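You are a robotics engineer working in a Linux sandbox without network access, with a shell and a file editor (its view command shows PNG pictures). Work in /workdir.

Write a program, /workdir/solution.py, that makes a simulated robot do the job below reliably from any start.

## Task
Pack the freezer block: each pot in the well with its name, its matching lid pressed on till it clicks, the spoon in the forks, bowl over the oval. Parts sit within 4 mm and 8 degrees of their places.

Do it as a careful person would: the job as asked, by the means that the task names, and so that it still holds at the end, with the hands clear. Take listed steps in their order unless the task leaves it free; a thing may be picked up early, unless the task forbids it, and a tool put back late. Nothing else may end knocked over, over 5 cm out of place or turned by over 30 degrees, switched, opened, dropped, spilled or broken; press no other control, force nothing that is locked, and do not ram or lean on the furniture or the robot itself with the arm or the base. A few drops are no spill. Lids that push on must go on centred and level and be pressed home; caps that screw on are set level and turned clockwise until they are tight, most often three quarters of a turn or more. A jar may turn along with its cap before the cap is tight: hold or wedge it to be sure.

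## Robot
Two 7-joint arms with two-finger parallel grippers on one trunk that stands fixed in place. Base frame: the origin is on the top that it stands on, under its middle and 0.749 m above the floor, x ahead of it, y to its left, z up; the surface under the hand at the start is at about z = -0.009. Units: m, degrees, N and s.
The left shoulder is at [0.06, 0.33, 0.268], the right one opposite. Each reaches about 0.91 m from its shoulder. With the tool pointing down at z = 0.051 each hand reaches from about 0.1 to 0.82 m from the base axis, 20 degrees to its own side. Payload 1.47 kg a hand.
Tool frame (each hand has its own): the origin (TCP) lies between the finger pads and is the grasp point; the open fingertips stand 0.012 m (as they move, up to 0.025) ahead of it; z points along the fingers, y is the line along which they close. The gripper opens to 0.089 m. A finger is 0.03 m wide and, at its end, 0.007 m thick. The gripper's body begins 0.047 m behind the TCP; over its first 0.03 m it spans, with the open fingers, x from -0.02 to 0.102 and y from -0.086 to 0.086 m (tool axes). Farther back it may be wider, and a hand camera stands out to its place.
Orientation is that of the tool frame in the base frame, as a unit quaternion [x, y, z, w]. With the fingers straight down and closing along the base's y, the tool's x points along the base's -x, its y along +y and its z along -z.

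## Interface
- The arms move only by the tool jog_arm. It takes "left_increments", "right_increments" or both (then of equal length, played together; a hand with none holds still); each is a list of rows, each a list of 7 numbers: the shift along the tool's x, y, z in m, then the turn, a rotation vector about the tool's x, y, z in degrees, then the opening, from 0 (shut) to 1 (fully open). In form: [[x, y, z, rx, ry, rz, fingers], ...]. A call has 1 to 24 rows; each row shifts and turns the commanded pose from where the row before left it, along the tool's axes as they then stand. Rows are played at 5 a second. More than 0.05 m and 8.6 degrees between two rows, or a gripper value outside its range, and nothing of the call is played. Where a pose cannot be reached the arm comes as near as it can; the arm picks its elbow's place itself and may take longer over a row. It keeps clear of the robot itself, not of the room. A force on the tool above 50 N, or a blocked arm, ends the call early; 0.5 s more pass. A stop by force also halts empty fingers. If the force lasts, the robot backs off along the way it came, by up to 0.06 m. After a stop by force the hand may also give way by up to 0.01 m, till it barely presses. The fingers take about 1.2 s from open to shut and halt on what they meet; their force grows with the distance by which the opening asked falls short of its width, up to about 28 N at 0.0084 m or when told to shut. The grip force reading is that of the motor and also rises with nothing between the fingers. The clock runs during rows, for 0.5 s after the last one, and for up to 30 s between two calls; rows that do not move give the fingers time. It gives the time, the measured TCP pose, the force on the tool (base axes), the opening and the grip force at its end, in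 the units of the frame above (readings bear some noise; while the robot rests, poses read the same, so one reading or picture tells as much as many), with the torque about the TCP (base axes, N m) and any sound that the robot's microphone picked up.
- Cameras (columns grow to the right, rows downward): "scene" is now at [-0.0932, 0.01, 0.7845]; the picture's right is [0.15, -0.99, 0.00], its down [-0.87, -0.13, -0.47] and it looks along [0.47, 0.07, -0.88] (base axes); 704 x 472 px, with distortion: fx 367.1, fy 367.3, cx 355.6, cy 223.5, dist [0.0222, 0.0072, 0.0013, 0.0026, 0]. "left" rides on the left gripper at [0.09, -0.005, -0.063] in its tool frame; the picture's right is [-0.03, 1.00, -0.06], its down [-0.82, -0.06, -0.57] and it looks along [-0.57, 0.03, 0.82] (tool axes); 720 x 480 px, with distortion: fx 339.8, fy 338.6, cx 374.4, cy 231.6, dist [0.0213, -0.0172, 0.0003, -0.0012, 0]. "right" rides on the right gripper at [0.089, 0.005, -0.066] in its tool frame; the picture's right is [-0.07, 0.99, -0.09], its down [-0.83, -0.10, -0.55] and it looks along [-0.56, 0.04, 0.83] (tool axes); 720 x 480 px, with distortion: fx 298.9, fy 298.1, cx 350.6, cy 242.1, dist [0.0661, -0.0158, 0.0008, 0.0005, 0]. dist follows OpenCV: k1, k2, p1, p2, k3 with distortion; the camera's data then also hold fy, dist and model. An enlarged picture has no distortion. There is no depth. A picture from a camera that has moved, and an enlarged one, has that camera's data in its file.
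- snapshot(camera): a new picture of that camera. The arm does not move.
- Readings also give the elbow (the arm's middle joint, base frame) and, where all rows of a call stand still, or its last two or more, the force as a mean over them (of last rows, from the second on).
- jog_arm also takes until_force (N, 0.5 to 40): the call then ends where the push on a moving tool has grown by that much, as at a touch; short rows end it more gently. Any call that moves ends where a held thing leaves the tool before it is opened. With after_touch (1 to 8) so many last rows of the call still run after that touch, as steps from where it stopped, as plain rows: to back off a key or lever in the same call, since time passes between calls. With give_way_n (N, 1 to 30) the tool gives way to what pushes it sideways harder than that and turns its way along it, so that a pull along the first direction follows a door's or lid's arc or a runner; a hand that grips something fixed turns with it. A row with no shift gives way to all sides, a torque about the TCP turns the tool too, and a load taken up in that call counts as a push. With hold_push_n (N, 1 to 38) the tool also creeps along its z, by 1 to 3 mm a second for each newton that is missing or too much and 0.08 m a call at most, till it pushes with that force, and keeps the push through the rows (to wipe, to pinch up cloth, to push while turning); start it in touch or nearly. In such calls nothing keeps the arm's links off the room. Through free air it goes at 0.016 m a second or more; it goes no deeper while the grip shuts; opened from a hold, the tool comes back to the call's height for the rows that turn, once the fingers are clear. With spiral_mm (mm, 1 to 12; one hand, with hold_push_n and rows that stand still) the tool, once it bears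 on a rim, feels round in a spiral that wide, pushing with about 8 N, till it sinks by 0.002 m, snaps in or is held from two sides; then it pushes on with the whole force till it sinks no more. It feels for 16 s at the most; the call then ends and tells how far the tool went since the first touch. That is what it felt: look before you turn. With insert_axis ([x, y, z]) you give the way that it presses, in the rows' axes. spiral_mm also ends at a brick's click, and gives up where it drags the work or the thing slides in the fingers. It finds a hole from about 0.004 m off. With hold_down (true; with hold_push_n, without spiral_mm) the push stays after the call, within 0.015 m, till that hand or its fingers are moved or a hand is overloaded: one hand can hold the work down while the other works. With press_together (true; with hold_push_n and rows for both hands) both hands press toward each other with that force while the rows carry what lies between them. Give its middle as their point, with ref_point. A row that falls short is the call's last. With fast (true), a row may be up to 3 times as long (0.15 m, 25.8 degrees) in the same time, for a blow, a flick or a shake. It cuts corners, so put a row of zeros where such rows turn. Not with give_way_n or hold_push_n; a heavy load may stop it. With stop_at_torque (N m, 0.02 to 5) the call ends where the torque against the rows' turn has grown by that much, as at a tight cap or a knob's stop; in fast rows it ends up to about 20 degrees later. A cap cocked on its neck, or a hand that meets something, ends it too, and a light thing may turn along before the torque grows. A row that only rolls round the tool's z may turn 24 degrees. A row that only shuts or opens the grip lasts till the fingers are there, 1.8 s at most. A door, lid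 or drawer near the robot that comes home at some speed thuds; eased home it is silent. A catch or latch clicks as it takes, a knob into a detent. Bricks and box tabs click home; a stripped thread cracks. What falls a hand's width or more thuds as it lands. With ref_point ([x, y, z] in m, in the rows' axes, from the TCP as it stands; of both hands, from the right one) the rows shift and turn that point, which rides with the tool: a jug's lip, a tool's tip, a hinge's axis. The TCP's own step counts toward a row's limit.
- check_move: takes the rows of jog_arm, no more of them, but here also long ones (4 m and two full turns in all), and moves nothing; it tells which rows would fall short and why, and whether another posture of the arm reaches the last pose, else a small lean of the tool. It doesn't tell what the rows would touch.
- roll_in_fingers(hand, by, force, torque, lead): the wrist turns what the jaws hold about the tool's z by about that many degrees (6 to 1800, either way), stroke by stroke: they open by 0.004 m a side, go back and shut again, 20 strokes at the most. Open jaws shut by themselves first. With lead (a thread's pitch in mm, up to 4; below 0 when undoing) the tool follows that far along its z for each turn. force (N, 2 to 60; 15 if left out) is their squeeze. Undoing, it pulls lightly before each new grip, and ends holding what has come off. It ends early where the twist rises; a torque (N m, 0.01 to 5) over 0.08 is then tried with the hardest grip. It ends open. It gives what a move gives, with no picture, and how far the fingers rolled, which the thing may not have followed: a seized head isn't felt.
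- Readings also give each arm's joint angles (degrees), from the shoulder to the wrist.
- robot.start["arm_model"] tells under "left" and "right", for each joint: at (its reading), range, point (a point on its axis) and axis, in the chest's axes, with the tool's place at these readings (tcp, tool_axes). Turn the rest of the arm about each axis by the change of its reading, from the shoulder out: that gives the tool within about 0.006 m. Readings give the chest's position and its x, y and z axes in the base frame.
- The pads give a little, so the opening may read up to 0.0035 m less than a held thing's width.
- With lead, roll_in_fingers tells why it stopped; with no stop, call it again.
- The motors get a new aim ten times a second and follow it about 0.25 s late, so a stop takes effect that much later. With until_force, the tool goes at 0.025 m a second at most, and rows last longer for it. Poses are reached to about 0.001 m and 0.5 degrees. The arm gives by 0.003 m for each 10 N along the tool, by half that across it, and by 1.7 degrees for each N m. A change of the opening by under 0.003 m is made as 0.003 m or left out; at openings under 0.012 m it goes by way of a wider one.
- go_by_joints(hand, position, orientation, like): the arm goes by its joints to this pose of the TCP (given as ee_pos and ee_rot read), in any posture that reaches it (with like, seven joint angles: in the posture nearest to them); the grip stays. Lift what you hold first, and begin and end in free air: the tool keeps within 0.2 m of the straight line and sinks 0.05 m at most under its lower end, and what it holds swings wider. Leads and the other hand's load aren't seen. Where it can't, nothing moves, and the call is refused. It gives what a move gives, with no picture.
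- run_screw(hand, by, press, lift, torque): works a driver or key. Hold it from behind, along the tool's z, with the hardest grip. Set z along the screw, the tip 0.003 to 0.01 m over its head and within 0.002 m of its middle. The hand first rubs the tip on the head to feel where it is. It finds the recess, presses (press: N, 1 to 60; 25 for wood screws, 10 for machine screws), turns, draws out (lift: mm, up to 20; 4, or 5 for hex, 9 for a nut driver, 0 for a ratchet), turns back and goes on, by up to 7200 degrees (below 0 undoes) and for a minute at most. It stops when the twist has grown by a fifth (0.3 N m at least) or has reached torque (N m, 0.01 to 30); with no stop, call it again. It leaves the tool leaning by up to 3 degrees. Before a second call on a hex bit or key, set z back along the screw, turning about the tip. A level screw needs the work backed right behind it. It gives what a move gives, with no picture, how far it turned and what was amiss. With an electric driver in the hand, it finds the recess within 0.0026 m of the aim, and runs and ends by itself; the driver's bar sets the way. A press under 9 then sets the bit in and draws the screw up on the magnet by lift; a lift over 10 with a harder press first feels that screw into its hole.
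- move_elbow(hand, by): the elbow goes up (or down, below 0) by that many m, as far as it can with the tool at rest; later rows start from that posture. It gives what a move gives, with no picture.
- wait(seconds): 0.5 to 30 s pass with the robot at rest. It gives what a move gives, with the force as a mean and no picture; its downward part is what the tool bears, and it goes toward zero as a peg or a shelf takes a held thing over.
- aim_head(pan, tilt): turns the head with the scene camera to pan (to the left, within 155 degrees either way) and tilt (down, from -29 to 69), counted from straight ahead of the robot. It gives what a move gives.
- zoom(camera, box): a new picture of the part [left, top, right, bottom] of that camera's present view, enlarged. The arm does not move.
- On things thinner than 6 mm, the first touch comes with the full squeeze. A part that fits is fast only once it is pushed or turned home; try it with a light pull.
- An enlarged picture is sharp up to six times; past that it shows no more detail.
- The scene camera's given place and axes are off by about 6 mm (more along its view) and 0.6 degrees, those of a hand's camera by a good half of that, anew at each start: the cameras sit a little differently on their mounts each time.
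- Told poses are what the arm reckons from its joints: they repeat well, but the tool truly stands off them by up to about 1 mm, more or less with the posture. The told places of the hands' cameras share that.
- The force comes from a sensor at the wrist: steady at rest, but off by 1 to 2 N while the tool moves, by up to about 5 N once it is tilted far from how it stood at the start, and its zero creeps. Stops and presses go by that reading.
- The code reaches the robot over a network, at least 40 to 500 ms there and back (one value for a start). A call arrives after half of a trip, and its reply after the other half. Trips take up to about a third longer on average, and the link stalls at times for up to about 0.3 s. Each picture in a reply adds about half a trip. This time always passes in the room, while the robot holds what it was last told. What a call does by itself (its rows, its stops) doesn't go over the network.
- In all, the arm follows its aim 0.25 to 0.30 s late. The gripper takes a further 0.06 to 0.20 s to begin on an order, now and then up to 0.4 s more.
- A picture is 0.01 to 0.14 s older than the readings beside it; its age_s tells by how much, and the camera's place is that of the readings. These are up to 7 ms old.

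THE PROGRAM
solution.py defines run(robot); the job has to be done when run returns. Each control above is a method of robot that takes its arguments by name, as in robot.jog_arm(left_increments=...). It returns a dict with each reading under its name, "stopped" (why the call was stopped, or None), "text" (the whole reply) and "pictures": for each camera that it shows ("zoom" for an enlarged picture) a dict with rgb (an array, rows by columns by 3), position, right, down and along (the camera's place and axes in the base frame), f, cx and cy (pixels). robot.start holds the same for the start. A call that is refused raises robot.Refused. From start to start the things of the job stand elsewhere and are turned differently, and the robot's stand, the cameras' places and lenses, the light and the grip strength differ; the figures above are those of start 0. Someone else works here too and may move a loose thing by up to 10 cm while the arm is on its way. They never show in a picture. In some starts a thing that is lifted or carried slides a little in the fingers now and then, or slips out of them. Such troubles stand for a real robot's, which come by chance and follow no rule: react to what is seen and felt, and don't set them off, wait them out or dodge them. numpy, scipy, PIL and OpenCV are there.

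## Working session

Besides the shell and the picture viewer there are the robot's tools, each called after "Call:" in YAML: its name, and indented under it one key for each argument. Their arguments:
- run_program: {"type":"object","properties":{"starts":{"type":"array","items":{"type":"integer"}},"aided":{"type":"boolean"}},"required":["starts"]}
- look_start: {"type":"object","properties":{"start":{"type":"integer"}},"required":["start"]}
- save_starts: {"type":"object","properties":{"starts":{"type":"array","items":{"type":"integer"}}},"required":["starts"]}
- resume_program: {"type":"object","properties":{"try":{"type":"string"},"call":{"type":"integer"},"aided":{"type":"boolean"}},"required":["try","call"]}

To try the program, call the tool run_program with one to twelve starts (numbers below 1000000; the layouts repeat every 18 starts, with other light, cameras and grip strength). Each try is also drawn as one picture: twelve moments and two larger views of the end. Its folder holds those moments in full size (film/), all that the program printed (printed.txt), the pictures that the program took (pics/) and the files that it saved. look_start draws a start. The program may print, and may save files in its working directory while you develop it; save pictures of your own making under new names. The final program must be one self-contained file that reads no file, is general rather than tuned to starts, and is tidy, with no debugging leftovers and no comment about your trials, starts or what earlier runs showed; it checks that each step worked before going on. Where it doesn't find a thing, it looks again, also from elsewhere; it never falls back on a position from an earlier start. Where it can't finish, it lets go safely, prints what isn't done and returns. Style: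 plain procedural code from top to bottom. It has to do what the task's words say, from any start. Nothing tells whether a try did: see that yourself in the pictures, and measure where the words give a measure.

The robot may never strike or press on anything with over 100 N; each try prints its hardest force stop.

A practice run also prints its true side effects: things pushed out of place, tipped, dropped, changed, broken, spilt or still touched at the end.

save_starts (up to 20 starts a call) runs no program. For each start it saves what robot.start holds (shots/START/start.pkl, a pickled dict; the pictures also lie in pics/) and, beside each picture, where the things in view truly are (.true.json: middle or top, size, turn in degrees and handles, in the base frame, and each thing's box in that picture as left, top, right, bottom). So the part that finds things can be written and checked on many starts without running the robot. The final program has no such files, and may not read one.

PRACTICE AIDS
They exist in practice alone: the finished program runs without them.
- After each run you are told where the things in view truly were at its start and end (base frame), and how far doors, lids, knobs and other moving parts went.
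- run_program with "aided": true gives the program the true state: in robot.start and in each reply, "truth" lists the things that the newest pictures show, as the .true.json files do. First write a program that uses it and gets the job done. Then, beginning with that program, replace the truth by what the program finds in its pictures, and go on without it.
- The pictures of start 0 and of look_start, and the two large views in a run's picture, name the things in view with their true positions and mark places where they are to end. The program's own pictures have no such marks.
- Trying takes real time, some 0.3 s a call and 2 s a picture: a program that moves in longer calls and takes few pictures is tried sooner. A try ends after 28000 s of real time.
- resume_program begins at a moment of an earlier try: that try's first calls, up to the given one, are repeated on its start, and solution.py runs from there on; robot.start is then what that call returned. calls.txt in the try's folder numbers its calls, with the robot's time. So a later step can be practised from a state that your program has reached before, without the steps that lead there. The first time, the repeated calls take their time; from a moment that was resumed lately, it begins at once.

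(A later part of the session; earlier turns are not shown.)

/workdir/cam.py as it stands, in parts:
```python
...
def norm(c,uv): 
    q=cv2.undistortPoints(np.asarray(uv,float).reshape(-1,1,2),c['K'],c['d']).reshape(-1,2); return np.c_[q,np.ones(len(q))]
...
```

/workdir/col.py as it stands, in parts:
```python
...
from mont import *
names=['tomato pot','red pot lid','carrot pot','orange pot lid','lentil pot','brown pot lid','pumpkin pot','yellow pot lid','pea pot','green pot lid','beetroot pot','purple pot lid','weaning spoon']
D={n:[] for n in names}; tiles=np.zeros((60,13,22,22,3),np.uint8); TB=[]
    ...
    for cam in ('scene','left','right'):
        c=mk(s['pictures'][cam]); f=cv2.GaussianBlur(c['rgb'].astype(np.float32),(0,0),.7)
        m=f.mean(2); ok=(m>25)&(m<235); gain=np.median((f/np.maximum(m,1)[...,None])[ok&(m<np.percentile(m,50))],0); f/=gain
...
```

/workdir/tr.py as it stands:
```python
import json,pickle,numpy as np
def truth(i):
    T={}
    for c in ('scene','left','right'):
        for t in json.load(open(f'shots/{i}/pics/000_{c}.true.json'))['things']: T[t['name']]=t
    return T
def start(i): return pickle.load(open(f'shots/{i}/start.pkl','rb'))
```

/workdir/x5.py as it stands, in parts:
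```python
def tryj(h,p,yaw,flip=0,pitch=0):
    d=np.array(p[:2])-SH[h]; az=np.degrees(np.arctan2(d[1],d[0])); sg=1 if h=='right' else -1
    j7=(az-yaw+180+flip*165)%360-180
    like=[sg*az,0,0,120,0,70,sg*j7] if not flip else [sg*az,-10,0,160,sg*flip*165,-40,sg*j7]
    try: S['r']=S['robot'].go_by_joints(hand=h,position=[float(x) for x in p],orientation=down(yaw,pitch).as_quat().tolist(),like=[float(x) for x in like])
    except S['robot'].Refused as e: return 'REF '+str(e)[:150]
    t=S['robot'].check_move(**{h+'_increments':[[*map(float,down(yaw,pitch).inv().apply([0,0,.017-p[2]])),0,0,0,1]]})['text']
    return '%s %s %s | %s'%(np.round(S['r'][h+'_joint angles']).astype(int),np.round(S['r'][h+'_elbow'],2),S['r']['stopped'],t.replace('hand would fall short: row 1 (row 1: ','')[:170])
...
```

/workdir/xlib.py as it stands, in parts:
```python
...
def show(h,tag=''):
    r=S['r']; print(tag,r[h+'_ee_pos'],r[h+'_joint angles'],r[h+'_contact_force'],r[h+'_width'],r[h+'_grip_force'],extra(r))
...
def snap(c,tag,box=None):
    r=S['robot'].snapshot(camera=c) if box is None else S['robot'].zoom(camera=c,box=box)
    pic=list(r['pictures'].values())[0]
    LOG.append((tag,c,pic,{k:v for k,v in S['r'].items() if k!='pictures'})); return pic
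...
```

View /workdir/v/a.png

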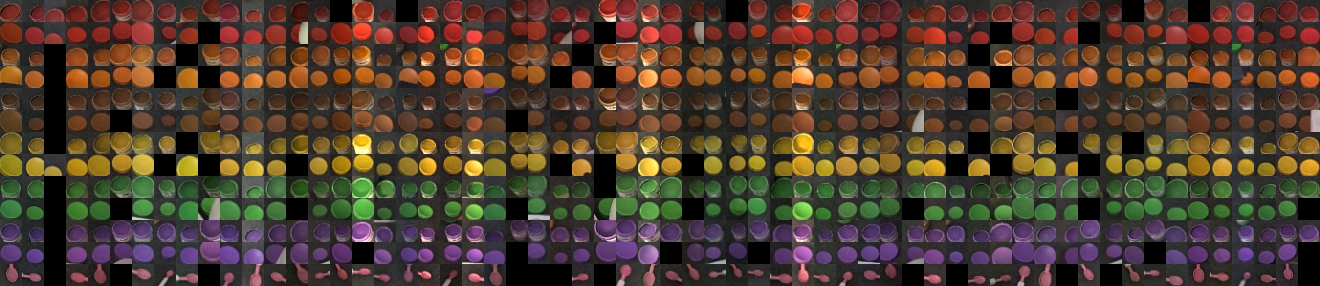

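```bash
cd /workdir; df -h . | tail -1; cat > p1.py <<'E'
"""Pack the freezer block: pots into their wells, lids pressed on, the spoon into the forks.

Poses are 4 x 4 matrices in the base frame. A tool pose has a heading (where its camera side
points) and a lean about the closing axis. Part sizes are nominal and are multiplied by the scale
that is measured on the block. `w` holds the robot and all that is known about the scene.
"""
from itertools import product
from types import SimpleNamespace

import cv2
import numpy as np
from numpy.linalg import inv, norm
from scipy import ndimage
from scipy.optimize import least_squares, linear_sum_assignment
from scipy.sparse import coo_matrix
from scipy.sparse.csgraph import dijkstra
from scipy.spatial.transform import Rotation

MM = 0.001


# ---------------------------------------------------------------------------------- geometry

def pose(point=(0, 0, 0), turn=(0, 0, 0)):
    matrix = np.eye(4)
    matrix[:3, :3] = cv2.Rodrigues(np.radians(np.array(turn, float)))[0]
    matrix[:3, 3] = point
    return matrix


def tool_pose(point, heading, lean=0):
    return pose(point, (0, 0, heading)) @ pose(turn=(180, 0, 0)) @ pose(turn=(0, lean, 0))


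def apply(matrix, points):
    return np.asarray(points) @ matrix[:3, :3].T + matrix[:3, 3]


def raised(matrix, by):
    return pose((0, 0, by)) @ matrix


def turn_between(first, second):
    return Rotation.from_matrix(first[:3, :3].T @ second[:3, :3]).as_rotvec(degrees=True)


def gap_between(first, second):
    return norm(first[:3, 3] - second[:3, 3])


def tilt_of(matrix):
    return np.degrees(np.arccos(np.clip(matrix[2, 2], -1, 1)))


def azimuth(vector):
    return np.degrees(np.arctan2(vector[1], vector[0]))


def direction(degrees):
    return np.stack([np.cos(np.radians(degrees)), np.sin(np.radians(degrees))], -1)


def wrap(degrees):
    return (degrees + 180) % 360 - 180


def lathe(*profile):
    """Points of a round piece from (radius, height) pairs in mm."""
    circle = direction(np.arange(0, 360, 10))
    return np.vstack([np.c_[circle * r, np.full(len(circle), z)] for r, z in profile]) * MM


def box(xs, ys, zs):
    """All points with these coordinates in mm."""
    return np.array(list(product(xs, ys, zs)), float) * MM


# ------------------------------------------------------------------- the parts and the robot

FOODS = {"orange": "carrot", "green": "pea", "purple": "beetroot",
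         "yellow": "pumpkin", "red": "tomato", "brown": "lentil"}
# A colour is a complex number: its angle is the hue, its length the saturation.
COLOURS = {name: saturation * np.exp(1j * np.radians(hue)) for name, hue, saturation in (
    ("red", 4, 0.38), ("orange", 25, 0.36), ("brown", 22, 0.21), ("yellow", 46, 0.31),
    ("green", 115, 0.22), ("purple", -88, 0.17), ("pink", -13, 0.16), ("teal", 188, 0.2))}

# A part is a list of convex pieces about its middle, each with its paint.
SHAPES = {
    "pot": [(lathe((22, -23), (23, -22), (23, -4)), "colour"),
            (lathe((23.1, -4), (23.1, 11)), "label"),
            (lathe((23, 11), (24.9, 13.5), (24.9, 15.5), (22.4, 23)), "colour")],
    "lid": [(lathe((26, -6), (26, 4.5), (25.5, 5.6), (24.5, 6)), "colour")],
    "spoon": [(lathe((7, -6.5), (10.5, -3.5), (12, 1)) * (4 / 3, 1, 1) - (54 * MM, 0, 0), "colour"),
              (box((-39, -20), (-3.3, 3.3), (-3.5, 1.5)), "colour"),
              (np.vstack([box((-20, 70), (-7, 7), (-5, 5)), box((-19, 69), (-5, 5), (-7, 7))]),
               "white")]}

# The block's frame lies on its top, in the middle of the six wells.
WELLS = box((0, -80, 80), (-41, 41), (0,))
RING_MIDDLE, RING_EDGE = 27.7 * MM, 29.45 * MM
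BLOCK_HEIGHT = 24 * MM
BLOCK_TOP = box((-120, 120), (-124, 82), (0,))
FORKS = [box((-10, 0), (-117, -93), (13,)), box((50, 60), (-117, -93), (13,)),
         box((-75, -72), (-114, -96), (13,)), box((72, 75), (-114, -96), (13,))]
CRADLE = np.array([0, -105, 0]) * MM
SEAT_HEIGHT = {"pot": 7 * MM, "lid": 30.2 * MM, "spoon": 7 * MM}

SHOULDERS = {"left": np.array([0.06, 0.33, 0.268]), "right": np.array([0.06, -0.33, 0.268])}
SIDE = {"left": 1, "right": -1}
FULL_WIDTH = 0.0887


def tip_length(width):
    """How far the fingertips stand ahead of the TCP; the fingers swing on 55 mm links."""
    return np.sqrt(0.055 ** 2 - (width / 2 - 0.0092) ** 2) - 0.0298


def gripper_pieces(width):
    """Convex pieces of the fingers, the knuckles and the palm, in the tool's frame."""
    inner, tip = width / 2 / MM, tip_length(width) / MM
    finger = [np.vstack([box((-16, 16), (inner, inner + 7), (tip, tip - 42)),
                         box((-9, 9), (inner + 12.5,), (tip - 7, tip - 42))]),
              np.vstack([box((-12, 12), (inner, inner + 13), (tip - 40,)),
                         box((-12, 12), (inner * 0.6, inner * 0.75 + 50), (tip - 66, tip - 76))])]
    palm = box((-20, 20), (-48, 48), (-47, -77))
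    return finger + [piece * (1, -1, 1) for piece in finger] + [palm]


def pieces_of(w, thing, place=None):
    place = thing.pose if place is None else place
    return [apply(place, points * w.scale) for points, _ in SHAPES[thing.kind]]


def seat_of(w, thing):
    """The pose in which the thing is to end."""
    point = CRADLE if thing.kind == "spoon" else w.wells[thing.colour]
    return w.block @ pose((point + (0, 0, SEAT_HEIGHT[thing.kind])) * w.scale)


def located(w):
    return [thing for thing in w.things if thing.pose is not None]


# ---------------------------------------------------------------------------------- pictures

def call(w, name, **arguments):
    reply = getattr(w.robot, name)(**arguments)
    if "left_ee_pos" in reply:
        w.reading = reply
    if any(sound in str(reply.get("heard")) for sound in ("snap", "click")):
        w.clicked = True
    return reply


def measured(w, hand):
    turn = Rotation.from_quat(w.reading[hand + "_ee_rot"]).as_rotvec(degrees=True)
    return pose(w.reading[hand + "_ee_pos"], turn)


def project(view, points):
    local = (np.asarray(points) - view.pose[:3, 3]) @ view.pose[:3, :3]
    return local[..., :2] / np.maximum(local[..., 2:], 0.01) * view.focal + view.centre


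def back_project(view, pixels, height):
    """The points at this height that the pixels show."""
    flat = (np.asarray(pixels) - view.centre) / view.focal
    rays = flat @ view.pose[:3, :2].T + view.pose[:3, 2]
    return view.pose[:3, 3] + rays * (height - view.pose[2, 3]) / np.minimum(rays[..., 2:], -0.01)


def sample(image, pixels, border=0):
    pixels = np.clip(pixels, -9, 9999).astype(np.float32)
    return cv2.remap(image, pixels, None, cv2.INTER_LINEAR, borderValue=border)


def fill(image, pixels, value=1.0):
    outline = cv2.convexHull(np.round(np.clip(pixels, -9999, 9999)).astype(np.int32))
    cv2.fillConvexPoly(image, outline, float(value))


def grown(image, radius):
    size = 2 * int(round(radius)) + 1
    return cv2.dilate(image, cv2.getStructuringElement(cv2.MORPH_ELLIPSE, (size, size)))


def silhouette(view, pieces, margin):
    """Where the pieces show in the picture, widened by the margin."""
    image = np.zeros(view.rgb.shape[:2], np.float32)
    spread = np.vstack([np.eye(3), -np.eye(3)]) * margin
    for points in pieces:
        fill(image, project(view, (points[:, None] + spread).reshape(-1, 3)))
    return image


def chroma_of(rgb):
    return rgb @ np.exp(2j * np.pi / 3 * np.arange(3)) / (rgb.sum(-1) + 20)


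def median_colour(chroma):
    return np.median(chroma.real) + 1j * np.median(chroma.imag)


def colour_cost(seen, name):
    ratio = seen / COLOURS[name] + 1e-6
    return (np.angle(ratio, deg=True) / 9) ** 2 + (np.log(abs(ratio)) / 0.25) ** 2


def make_view(w, camera, picture):
    """A white-balanced pinhole picture, with a mask of what the gripper hides."""
    axes = Rotation.from_matrix(np.array([picture[k] for k in ("right", "down", "along")]).T)
    told = pose(picture["position"], axes.as_rotvec(degrees=True))
    focal = np.array([picture["f"], picture.get("fy", picture["f"])])
    centre = np.array([picture["cx"], picture["cy"]]) - 0.5
    matrix = np.array([[focal[0], 0, centre[0]], [0, focal[1], centre[1]], [0, 0, 1]])
    distortion = np.array(picture.get("dist", np.zeros(5)), float)
    rgb = cv2.GaussianBlur(picture["rgb"].astype(np.float32), (0, 0), 0.7)
    some = rgb[::4, ::4].reshape(-1, 3)
    grey = some[(abs(chroma_of(some)) < 0.09) & (some.min(1) > 20) & (some.max(1) < 245)]
    if len(grey):
        rgb /= np.median(grey / grey.mean(1, keepdims=True), 0)
    view = SimpleNamespace(camera=camera, told=told, pose=told @ w.mount[camera], focal=focal,
                           centre=centre, rgb=cv2.undistort(rgb, matrix, distortion))
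    view.hidden = np.float32(cv2.undistort(np.ones_like(rgb[..., 0]), matrix, distortion) < 0.99)
    if camera in SHOULDERS:
        tool, pieces = measured(w, camera), gripper_pieces(w.reading[camera + "_width"])
        gripper = silhouette(view, [apply(tool, points) for points in pieces], 0.8 * MM)
        view.hidden = np.maximum(view.hidden, gripper)
    return view


def look(w, camera):
    return make_view(w, camera, call(w, "snapshot", camera=camera)["pictures"][camera])


def look_closer(w, view, point, radius):
    """An enlarged picture of what lies within the radius of a point."""
    size = np.array(view.rgb.shape[1::-1])
    share = 2 * radius * view.focal[1] / apply(inv(view.pose), point)[2] / size[1]
    half = size * np.clip(share, 1 / 6, 0.9) / 2
    middle = np.clip(project(view, point), half, size - half)
    corners = [int(value) for value in (*(middle - half), *(middle + half))]
    reply = call(w, "zoom", camera=view.camera, box=corners)
    return make_view(w, view.camera, reply["pictures"]["zoom"])


# ------------------------------------------------------------------------- finding the block

def search_block(view, height):
    """The pose and scale at which six coloured rings and the teal forks best fit the picture."""
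    cell, corner = 2 * MM, np.array([-0.2, -0.8])
    grid = np.moveaxis(np.mgrid[:550, :800], 0, -1) * cell + corner
    pixels = project(view, np.dstack([grid, np.full(grid.shape[:2], height)]))
    chroma = chroma_of(sample(view.rgb, pixels)) * (1 - sample(view.hidden, pixels, 1))
    strength = np.float32(np.clip(abs(chroma) / 0.08 - 0.4, 0, 1))
    is_teal = abs(np.angle(chroma / COLOURS["teal"], deg=True)) < 35
    distance = norm(np.mgrid[-22:23, -22:23], axis=0) * cell
    ring, around = (np.exp(-((distance - r) / 0.003) ** 2) for r in (RING_MIDDLE, 0.038))
    rings = cv2.filter2D(strength * ~is_teal, -1, ring / ring.sum() - around / around.sum())
    teal = ndimage.gaussian_filter(strength * is_teal, 4)
    peaks = np.argwhere(rings == ndimage.maximum_filter(rings, 15))
    peaks = peaks[np.argsort(-rings[tuple(peaks.T)])[:20]]
    marks = np.vstack([WELLS, [fork.mean(0) for fork in FORKS]])
    best = (-np.inf, None, None)
    for yaw, scale in product(range(0, 360, 2), np.arange(0.88, 1.15, 0.02)):
        offsets = apply(pose(turn=(0, 0, yaw)), marks * scale)[:, :2] / cell
        middles = (peaks[:, None] - offsets[:6]).reshape(-1, 2)
        spots = (middles[:, None] + offsets)[..., ::-1]
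        scores = sample(rings, spots[:, :6]).sum(1) + sample(teal, spots[:, 6:]).clip(0, 0.3).sum(1)
        if scores.max() > best[0]:
            middle = middles[scores.argmax()] * cell + corner
            best = (scores.max(), pose((*middle, height), (0, 0, yaw)), scale)
    return best[1:]


def ring_edges(view, covered, block, scale, reach):
    """Pixels on the rings' outer edges, the well of each, and how many could have been seen."""
    spokes = np.tile(lathe((1000, 0)), (len(WELLS), 1))
    wells = np.repeat(np.arange(len(WELLS)), len(spokes) // len(WELLS))
    step, pad = 0.1 * MM, 17
    radii = RING_EDGE * scale + np.arange(-reach - pad * step, reach + pad * step, step)
    points = WELLS[wells, None] * scale + spokes[:, None] * radii[:, None]
    pixels = project(view, apply(block, points))
    rgb = ndimage.gaussian_filter1d(sample(view.rgb, pixels), 3, axis=1)
    pale, saturation, blocked = rgb.min(-1), abs(chroma_of(rgb)), sample(covered, pixels, 1) > 0
    rows = np.arange(len(wells))
    edge = np.gradient(pale, axis=1)[:, pad:-pad].argmax(1) + pad
    inner, outer = (rows, edge - pad), (rows, edge + pad)
    free = ~blocked[inner] & ~blocked[outer]
    good = free & (pale[outer] > 1.15 * pale[inner]) & (saturation[inner] > saturation[outer] + 0.02)
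    return SimpleNamespace(pixels=pixels[rows, edge][good], wells=wells[good], free=free.sum(),
                           colours=chroma_of(rgb[inner])[good])


def ring_errors(view, edges, block, scale):
    """How far each edge pixel lies off its ring, in mm."""
    points = apply(inv(block), back_project(view, edges.pixels, block[2, 3]))
    return (norm(points - WELLS[edges.wells] * scale, axis=1) - RING_EDGE * scale) / MM


def refine_block(w, view, block, scale, reaches):
    """The block's pose and ring edges from a first guess, or None if the rings are not there."""
    others = [points for thing in located(w) for points in pieces_of(w, thing)]
    above = [np.maximum(points, (-9, -9, block[2, 3])) for points in others]
    covered = np.maximum(view.hidden, silhouette(view, above, 1.5 * MM))
    change = np.zeros(4)

    def changed(x):
        return block @ pose(x[:3] * MM, (0, 0, x[3]))

    for reach in reaches:
        edges = ring_edges(view, covered, changed(change), scale, reach * MM)
        if len(edges.wells) < 20:
            return None
        change = least_squares(lambda x: np.r_[ring_errors(view, edges, changed(x), scale), x / 4],
                               change, loss="cauchy", f_scale=reach / 5).x
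    close = abs(ring_errors(view, edges, changed(change), scale)) < 0.8
    return (changed(change), edges) if close.sum() > max(20, 0.45 * edges.free) else None


def spot_block(w, view, height):
    """The block's pose, scale and ring edges in one picture, wherever it stands, or None."""
    block, scale = search_block(view, height)
    found = refine_block(w, view, block, scale, (8, 5, 3, 2, 2))
    if found is None:
        return None
    block, edges = found
    stretch = (height - view.pose[2, 3]) / (block[2, 3] - view.pose[2, 3])
    block[:3, 3] = view.pose[:3, 3] + (block[:3, 3] - view.pose[:3, 3]) * stretch
    return block, scale * stretch, edges


def adjust_cameras(w, sightings):
    """Solve for the block's pose and scale and for how each camera sits on its mount."""
    block, cameras = w.block, list(w.mount)
    spread = np.concatenate([np.repeat((6, 0.6) if c == "scene" else (4, 0.4), 3) for c in cameras])

    def errors(x):
        w.block, w.scale = block @ pose(x[:3] * MM, (0, 0, x[3])), x[4] / 100
        for camera, offset in zip(cameras, x[5:].reshape(-1, 6)):
            w.mount[camera] = pose(offset[:3] * MM, offset[3:])
        for view, _ in sightings:
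            view.pose = view.told @ w.mount[view.camera]
        rings = [ring_errors(view, edges, w.block, w.scale) for view, edges in sightings]
        return np.r_[np.arctan(np.concatenate(rings)), 2 * x[5:] / spread]

    start = np.r_[0, 0, 0, 0, 100 * w.scale, np.zeros(len(spread))]
    left_over = np.median(abs(errors(least_squares(errors, start).x)))
    w.table = w.block[2, 3] - BLOCK_HEIGHT * w.scale
    return left_over < 0.6


def name_wells(w, sightings):
    """Match each food with the well whose ring has its colour."""
    wells = np.concatenate([edges.wells for _, edges in sightings])
    colours = np.concatenate([edges.colours for _, edges in sightings])
    seen = [median_colour(colours[wells == index]) for index in range(len(WELLS))]
    costs = np.nan_to_num([[colour_cost(colour, name) for colour in seen] for name in FOODS])
    w.wells = dict(zip(FOODS, WELLS[linear_sum_assignment(costs)[1]]))


# ------------------------------------------------------------------------- finding the parts

def cut_patch(w, view, thing, place, margin, size):
    """A small square view of the thing: +1 where its colour shows and -1 on a white handle."""
    radius = norm(np.vstack(pieces_of(w, thing, np.eye(4))), axis=1).max() + margin
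    ray = apply(inv(view.pose), place[:3, 3])
    turn = Rotation.align_vectors([ray], [(0, 0, 1)])[0].as_rotvec(degrees=True)
    patch = SimpleNamespace(pose=view.pose @ pose(turn=turn), centre=(size - 1) / 2,
                            focal=size / 2 * norm(ray) / radius)
    fine = (np.dstack(np.meshgrid(*[np.arange(3 * size)] * 2)) - 1) / 3
    rays = np.dstack([(fine - patch.centre) / patch.focal, np.ones(fine.shape[:2])])
    pixels = project(view, apply(patch.pose, rays))
    rgb = cv2.GaussianBlur(sample(view.rgb, pixels), (0, 0), 0.8)
    chroma, tint = chroma_of(rgb), thing.tint

    def alike(name):
        return abs(np.angle(COLOURS[name] / tint, deg=True)) < 16

    others = [points for other in located(w) for points in pieces_of(w, other) if other is not thing
              and (alike(other.colour) or gap_between(other.pose, view.pose) < norm(ray))]
    unknown = sample(np.maximum(view.hidden, silhouette(view, others, 1.5 * MM)), pixels, 1)
    on_block = apply(inv(w.block), back_project(view, pixels, w.block[2, 3])) / w.scale
    for name in filter(alike, w.wells):
        unknown[abs(norm(on_block - w.wells[name], axis=-1) - RING_MIDDLE) < 2.7 * MM] = 1

    middle = norm(rays[..., :2], axis=-1) * norm(ray) < radius - margin
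    own = middle & (unknown == 0) & (abs(chroma) > 0.09) & (abs(chroma - tint) < 0.04 + abs(tint) / 4)
    if own.any():
        tint = median_colour(chroma[own])
    ratio = chroma / tint
    target = (np.clip((ratio.real - 0.35) / 0.25, 0, 1) * np.clip((2.1 - ratio.real) / 0.3, 0, 1)
              * np.clip((0.095 - abs(ratio.imag * tint)) / 0.03, 0, 1))
    dark = np.zeros_like(target)
    if thing.kind == "spoon" and own.any():
        bright = rgb.min(-1)
        ground = ndimage.grey_opening(np.where(unknown > 0, 255, bright), int(size * 0.05 / radius))
        dark = 1.0 * (ground < 0.5 * np.median(rgb[own].max(-1)))
        target -= np.clip((bright / (ground + 4) - 1.5) / 0.4, 0, 1) * (abs(chroma) < 0.07) * dark
    patch.target, patch.weight, patch.dark = (
        cv2.resize(np.float32(image), (size, size), interpolation=cv2.INTER_AREA).ravel()
        for image in (target, 1 - unknown, dark))
    patch.pixels = fine[1::3, 1::3].reshape(-1, 2)
    return patch


def render(w, patch, thing, place, softness):
    """What the patch would show with the thing at this place."""
    pieces = pieces_of(w, thing, place)
    if norm((apply(inv(w.block), place[:3, 3]) - WELLS * w.scale)[:, :2], axis=1).min() < 0.015:
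        pieces = [np.maximum(points, (-9, -9, w.block[2, 3] - 2 * MM)) for points in pieces]
    image = np.zeros(len(patch.pixels))
    paints = [{"colour": 1, "label": 0, "white": -patch.dark}[p] for _, p in SHAPES[thing.kind]]
    for index in np.argsort([-norm(points.mean(0) - patch.pose[:3, 3]) for points in pieces]):
        corners = project(patch, pieces[index])
        corners = corners[cv2.convexHull(np.float32(corners), returnPoints=False).ravel()]
        normals = (np.roll(corners, -1, 0) - corners)[:, ::-1] * (1, -1)
        normals /= norm(normals, axis=1, keepdims=True) + 1e-12
        outside = (normals @ patch.pixels.T - (normals * corners).sum(1)[:, None]).max(0)
        image += (paints[index] - image) * np.clip(0.5 - outside / softness, 0, 1)
    return image


def fit_pose(w, thing, views, place, freedoms, stiffness=0.02, fine=True):
    """Move the thing along the freedoms (rows: mm and degrees) until its outline fits the views.

    Gives the pose and the misfit, which is the share of the thing's area that does not agree.
    """
    freedoms, change = np.asarray(freedoms, float), np.zeros(len(freedoms))

    def changed(x):
        twist = x @ freedoms
        return pose(place[:3, 3] + twist[:3] * MM, twist[3:]) @ pose(-place[:3, 3]) @ place

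    def errors(x):
        images = [(render(w, p, thing, changed(x), softness) - p.target) * p.weight for p in patches]
        return np.concatenate(images + [stiffness * x])

    for margin, size, softness in ((0.018, 32, 2.5), (0.007, 64, 1.3))[:1 + fine]:
        size += size // 2 * (thing.kind == "spoon")
        patches = [cut_patch(w, view, thing, changed(change), margin, size) for view in views]
        change = least_squares(errors, change, x_scale=4, ftol=2e-4, max_nfev=20).x
    wrong = area = 0
    for patch in patches:
        image = render(w, patch, thing, changed(change), softness)
        near = grown(abs(image).reshape(size, size), size / 12).ravel()
        wrong += (abs(image - patch.target) * near) @ patch.weight
        area += abs(image) @ patch.weight
    return changed(change), (wrong + 5) / (area + 5)


SLIDING, ANY_WAY = np.eye(6)[[0, 1, 5]], np.diag([1, 1, 1, 3, 3, 3])


def fit_on_table(w, thing, view, pixel):
    """The upright pose on the table that best explains the coloured spot at this pixel."""
    heights = np.vstack(pieces_of(w, thing, np.eye(4)))[:, 2]
    middle = w.table - heights.min()
    point = (*back_project(view, pixel, middle + 0.7 * heights.max())[:2], middle)
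    place = pose(point)
    if thing.kind == "spoon":
        bowl = SHAPES["spoon"][0][0].mean(0) * (w.scale, 0, 0)
        patch = cut_patch(w, view, thing, place, 0.06, 80)
        place = min((pose(point, (0, 0, yaw)) @ pose(-bowl) for yaw in range(0, 360, 5)),
                    key=lambda p: (render(w, patch, thing, p, 2) - patch.target) ** 2 @ patch.weight)
    return fit_pose(w, thing, [view], place, SLIDING)


def stray_colour(w, view, known):
    """A mask of the colour within the arms' reach that the known things don't account for."""
    chroma = chroma_of(view.rgb)
    mask = (abs(chroma) > 0.1) & (abs(np.angle(chroma / COLOURS["teal"], deg=True)) > 48)
    pieces = [points for thing in known for points in pieces_of(w, thing)]
    mask &= np.maximum(view.hidden, silhouette(view, pieces, 6 * MM)) == 0
    points = back_project(view, np.argwhere(mask)[:, ::-1], w.table)
    mask[mask] = np.min([norm((points - s)[:, :2], axis=1) for s in SHOULDERS.values()], 0) < 0.82
    return np.uint8(mask)


def take_spot(w, view, mask):
    """Take the thickest spot out of the mask and give its pixel; None if only slivers are left."""
    thickness = cv2.distanceTransform(np.pad(mask, 1), cv2.DIST_L2, 5)[1:-1, 1:-1]
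    _, radius, _, pixel = cv2.minMaxLoc(thickness)
    depth = apply(inv(view.pose), back_project(view, pixel, w.table))[2]
    cv2.circle(mask, pixel, int(1.5 * radius + 1), 0, -1)
    return np.array(pixel) if radius * depth / view.focal[0] > 6 * MM and radius > 1.9 else None


def sight_things(w, view, known):
    """Describe each stray coloured spot: its colour, and how well each kind of part fits it."""
    mask, sightings = stray_colour(w, view, known), []
    for _ in range(30):
        pixel = take_spot(w, view, mask)
        if pixel is None:
            break
        point = back_project(view, pixel, w.table + 0.02)
        core, around = (chroma_of(sample(view.rgb, project(view, point + lathe((r, 0)))[None]))
                        for r in (4, 60))
        tint = median_colour(core)
        if np.median(abs(around)) > 0.08 or min(colour_cost(tint, name) for name in COLOURS) > 16:
            continue
        close = look_closer(w, view, point, 0.15) if view.camera == "scene" else view
        seen = SimpleNamespace(tint=tint, fits={})
        for seen.kind in ("pot", "lid") + ("spoon",) * int(colour_cost(tint, "pink") < 16):
            seen.fits[seen.kind] = fit_on_table(w, seen, close, project(close, point))
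        seen.kind = min(seen.fits, key=lambda kind: seen.fits[kind][1])
        seen.pose, seen.misfit = seen.fits[seen.kind]
        inside = chroma_of(close.rgb[silhouette(close, pieces_of(w, seen), 0) > close.hidden])
        inside = inside[abs(inside - tint) < 0.6 * abs(tint)]
        if len(inside):
            seen.tint = median_colour(inside)
            mask[silhouette(view, pieces_of(w, seen), 6 * MM) > 0] = 0
            sightings.append(seen)
    return sightings
E
cat > t1.py <<'E'
from p1 import *
from tr import *
import time,sys
def world(s):
    return SimpleNamespace(reading=s,mount={c:np.eye(4) for c in('left','right','scene')},things=[],scale=1,wells={})
if __name__=='__main__':
  for i in range(60):
    s=start(i); w=world(s); b=truth(i)['freezer block']; t=time.time()
    v=make_view(w,'scene',s['pictures']['scene']); sc=b['size'][0]/.24
    B,k=search_block(v,b['foot_top_z'][0]+.024*sc); c=apply(B,[0,-.021*k,0])
    e=norm(c[:2]-b['centre'][:2]); dy=wrap(azimuth(B[:,0])-b['yaw'])
    if e>.02 or abs(dy)>3 or abs(k-sc)>.04: print(i,round(e*1e3),round(dy),round(k-sc,2),time.time()-t)
E
python3 t1.py
```

```text
/dev/vda        252G  1.9G   80G   3% /
2 332 142 0.09 0.3062310218811035
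7 801 65 -0.05 0.26744556427001953
11 676 3 0.02 0.3651285171508789
14 782 -101 -0.14 0.32043933868408203
16 772 -86 -0.11 0.3639185428619385
17 707 -95 0.02 0.30849647521972656
18 424 -111 -0.06 0.2733728885650635
19 120 -140 0.2 0.2663097381591797
21 174 -180 0.11 0.2864992618560791
23 808 -44 -0.05 0.3026556968688965
24 193 -111 0.03 0.40118956565856934
25 814 65 -0.07 0.29590296745300293
26 309 -108 0.04 0.27571821212768555
28 193 173 -0.1 0.28574299812316895
29 700 3 0.14 0.31463193893432617
31 773 12 -0.11 0.3865931034088135
32 190 -127 -0.1 0.2878305912017822
33 196 -7 0.03 0.2802276611328125
34 783 -132 -0.13 0.27942347526550293
37 127 -140 0.2 0.3670487403869629
41 782 -116 -0.07 0.3431859016418457
43 753 39 -0.11 0.4660043716430664
47 671 1 0.14 0.28731346130371094
49 783 10 -0.11 0.2980830669403076
50 795 -53 -0.12 0.36272478103637695
52 784 -50 -0.09 0.34244775772094727
53 720 -99 -0.2 0.5767011642456055
55 211 -96 0.2 0.36304759979248047
56 692 -150 -0.15 0.2683885097503662
59 326 150 0.17 0.27134108543395996
```

```bash
cd /workdir && ls && wc -l p1.py
```

```text
ba.py
ba0.pkl
cam.py
col.pkl
col.py
m2.py
mont.py
p1.py
pics
runs
shots
solution.py
start0
t1.py
tr.py
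v
x1.py
x2.py
x3.py
x4.py
x5.py
xlib.py
514 p1.py
```

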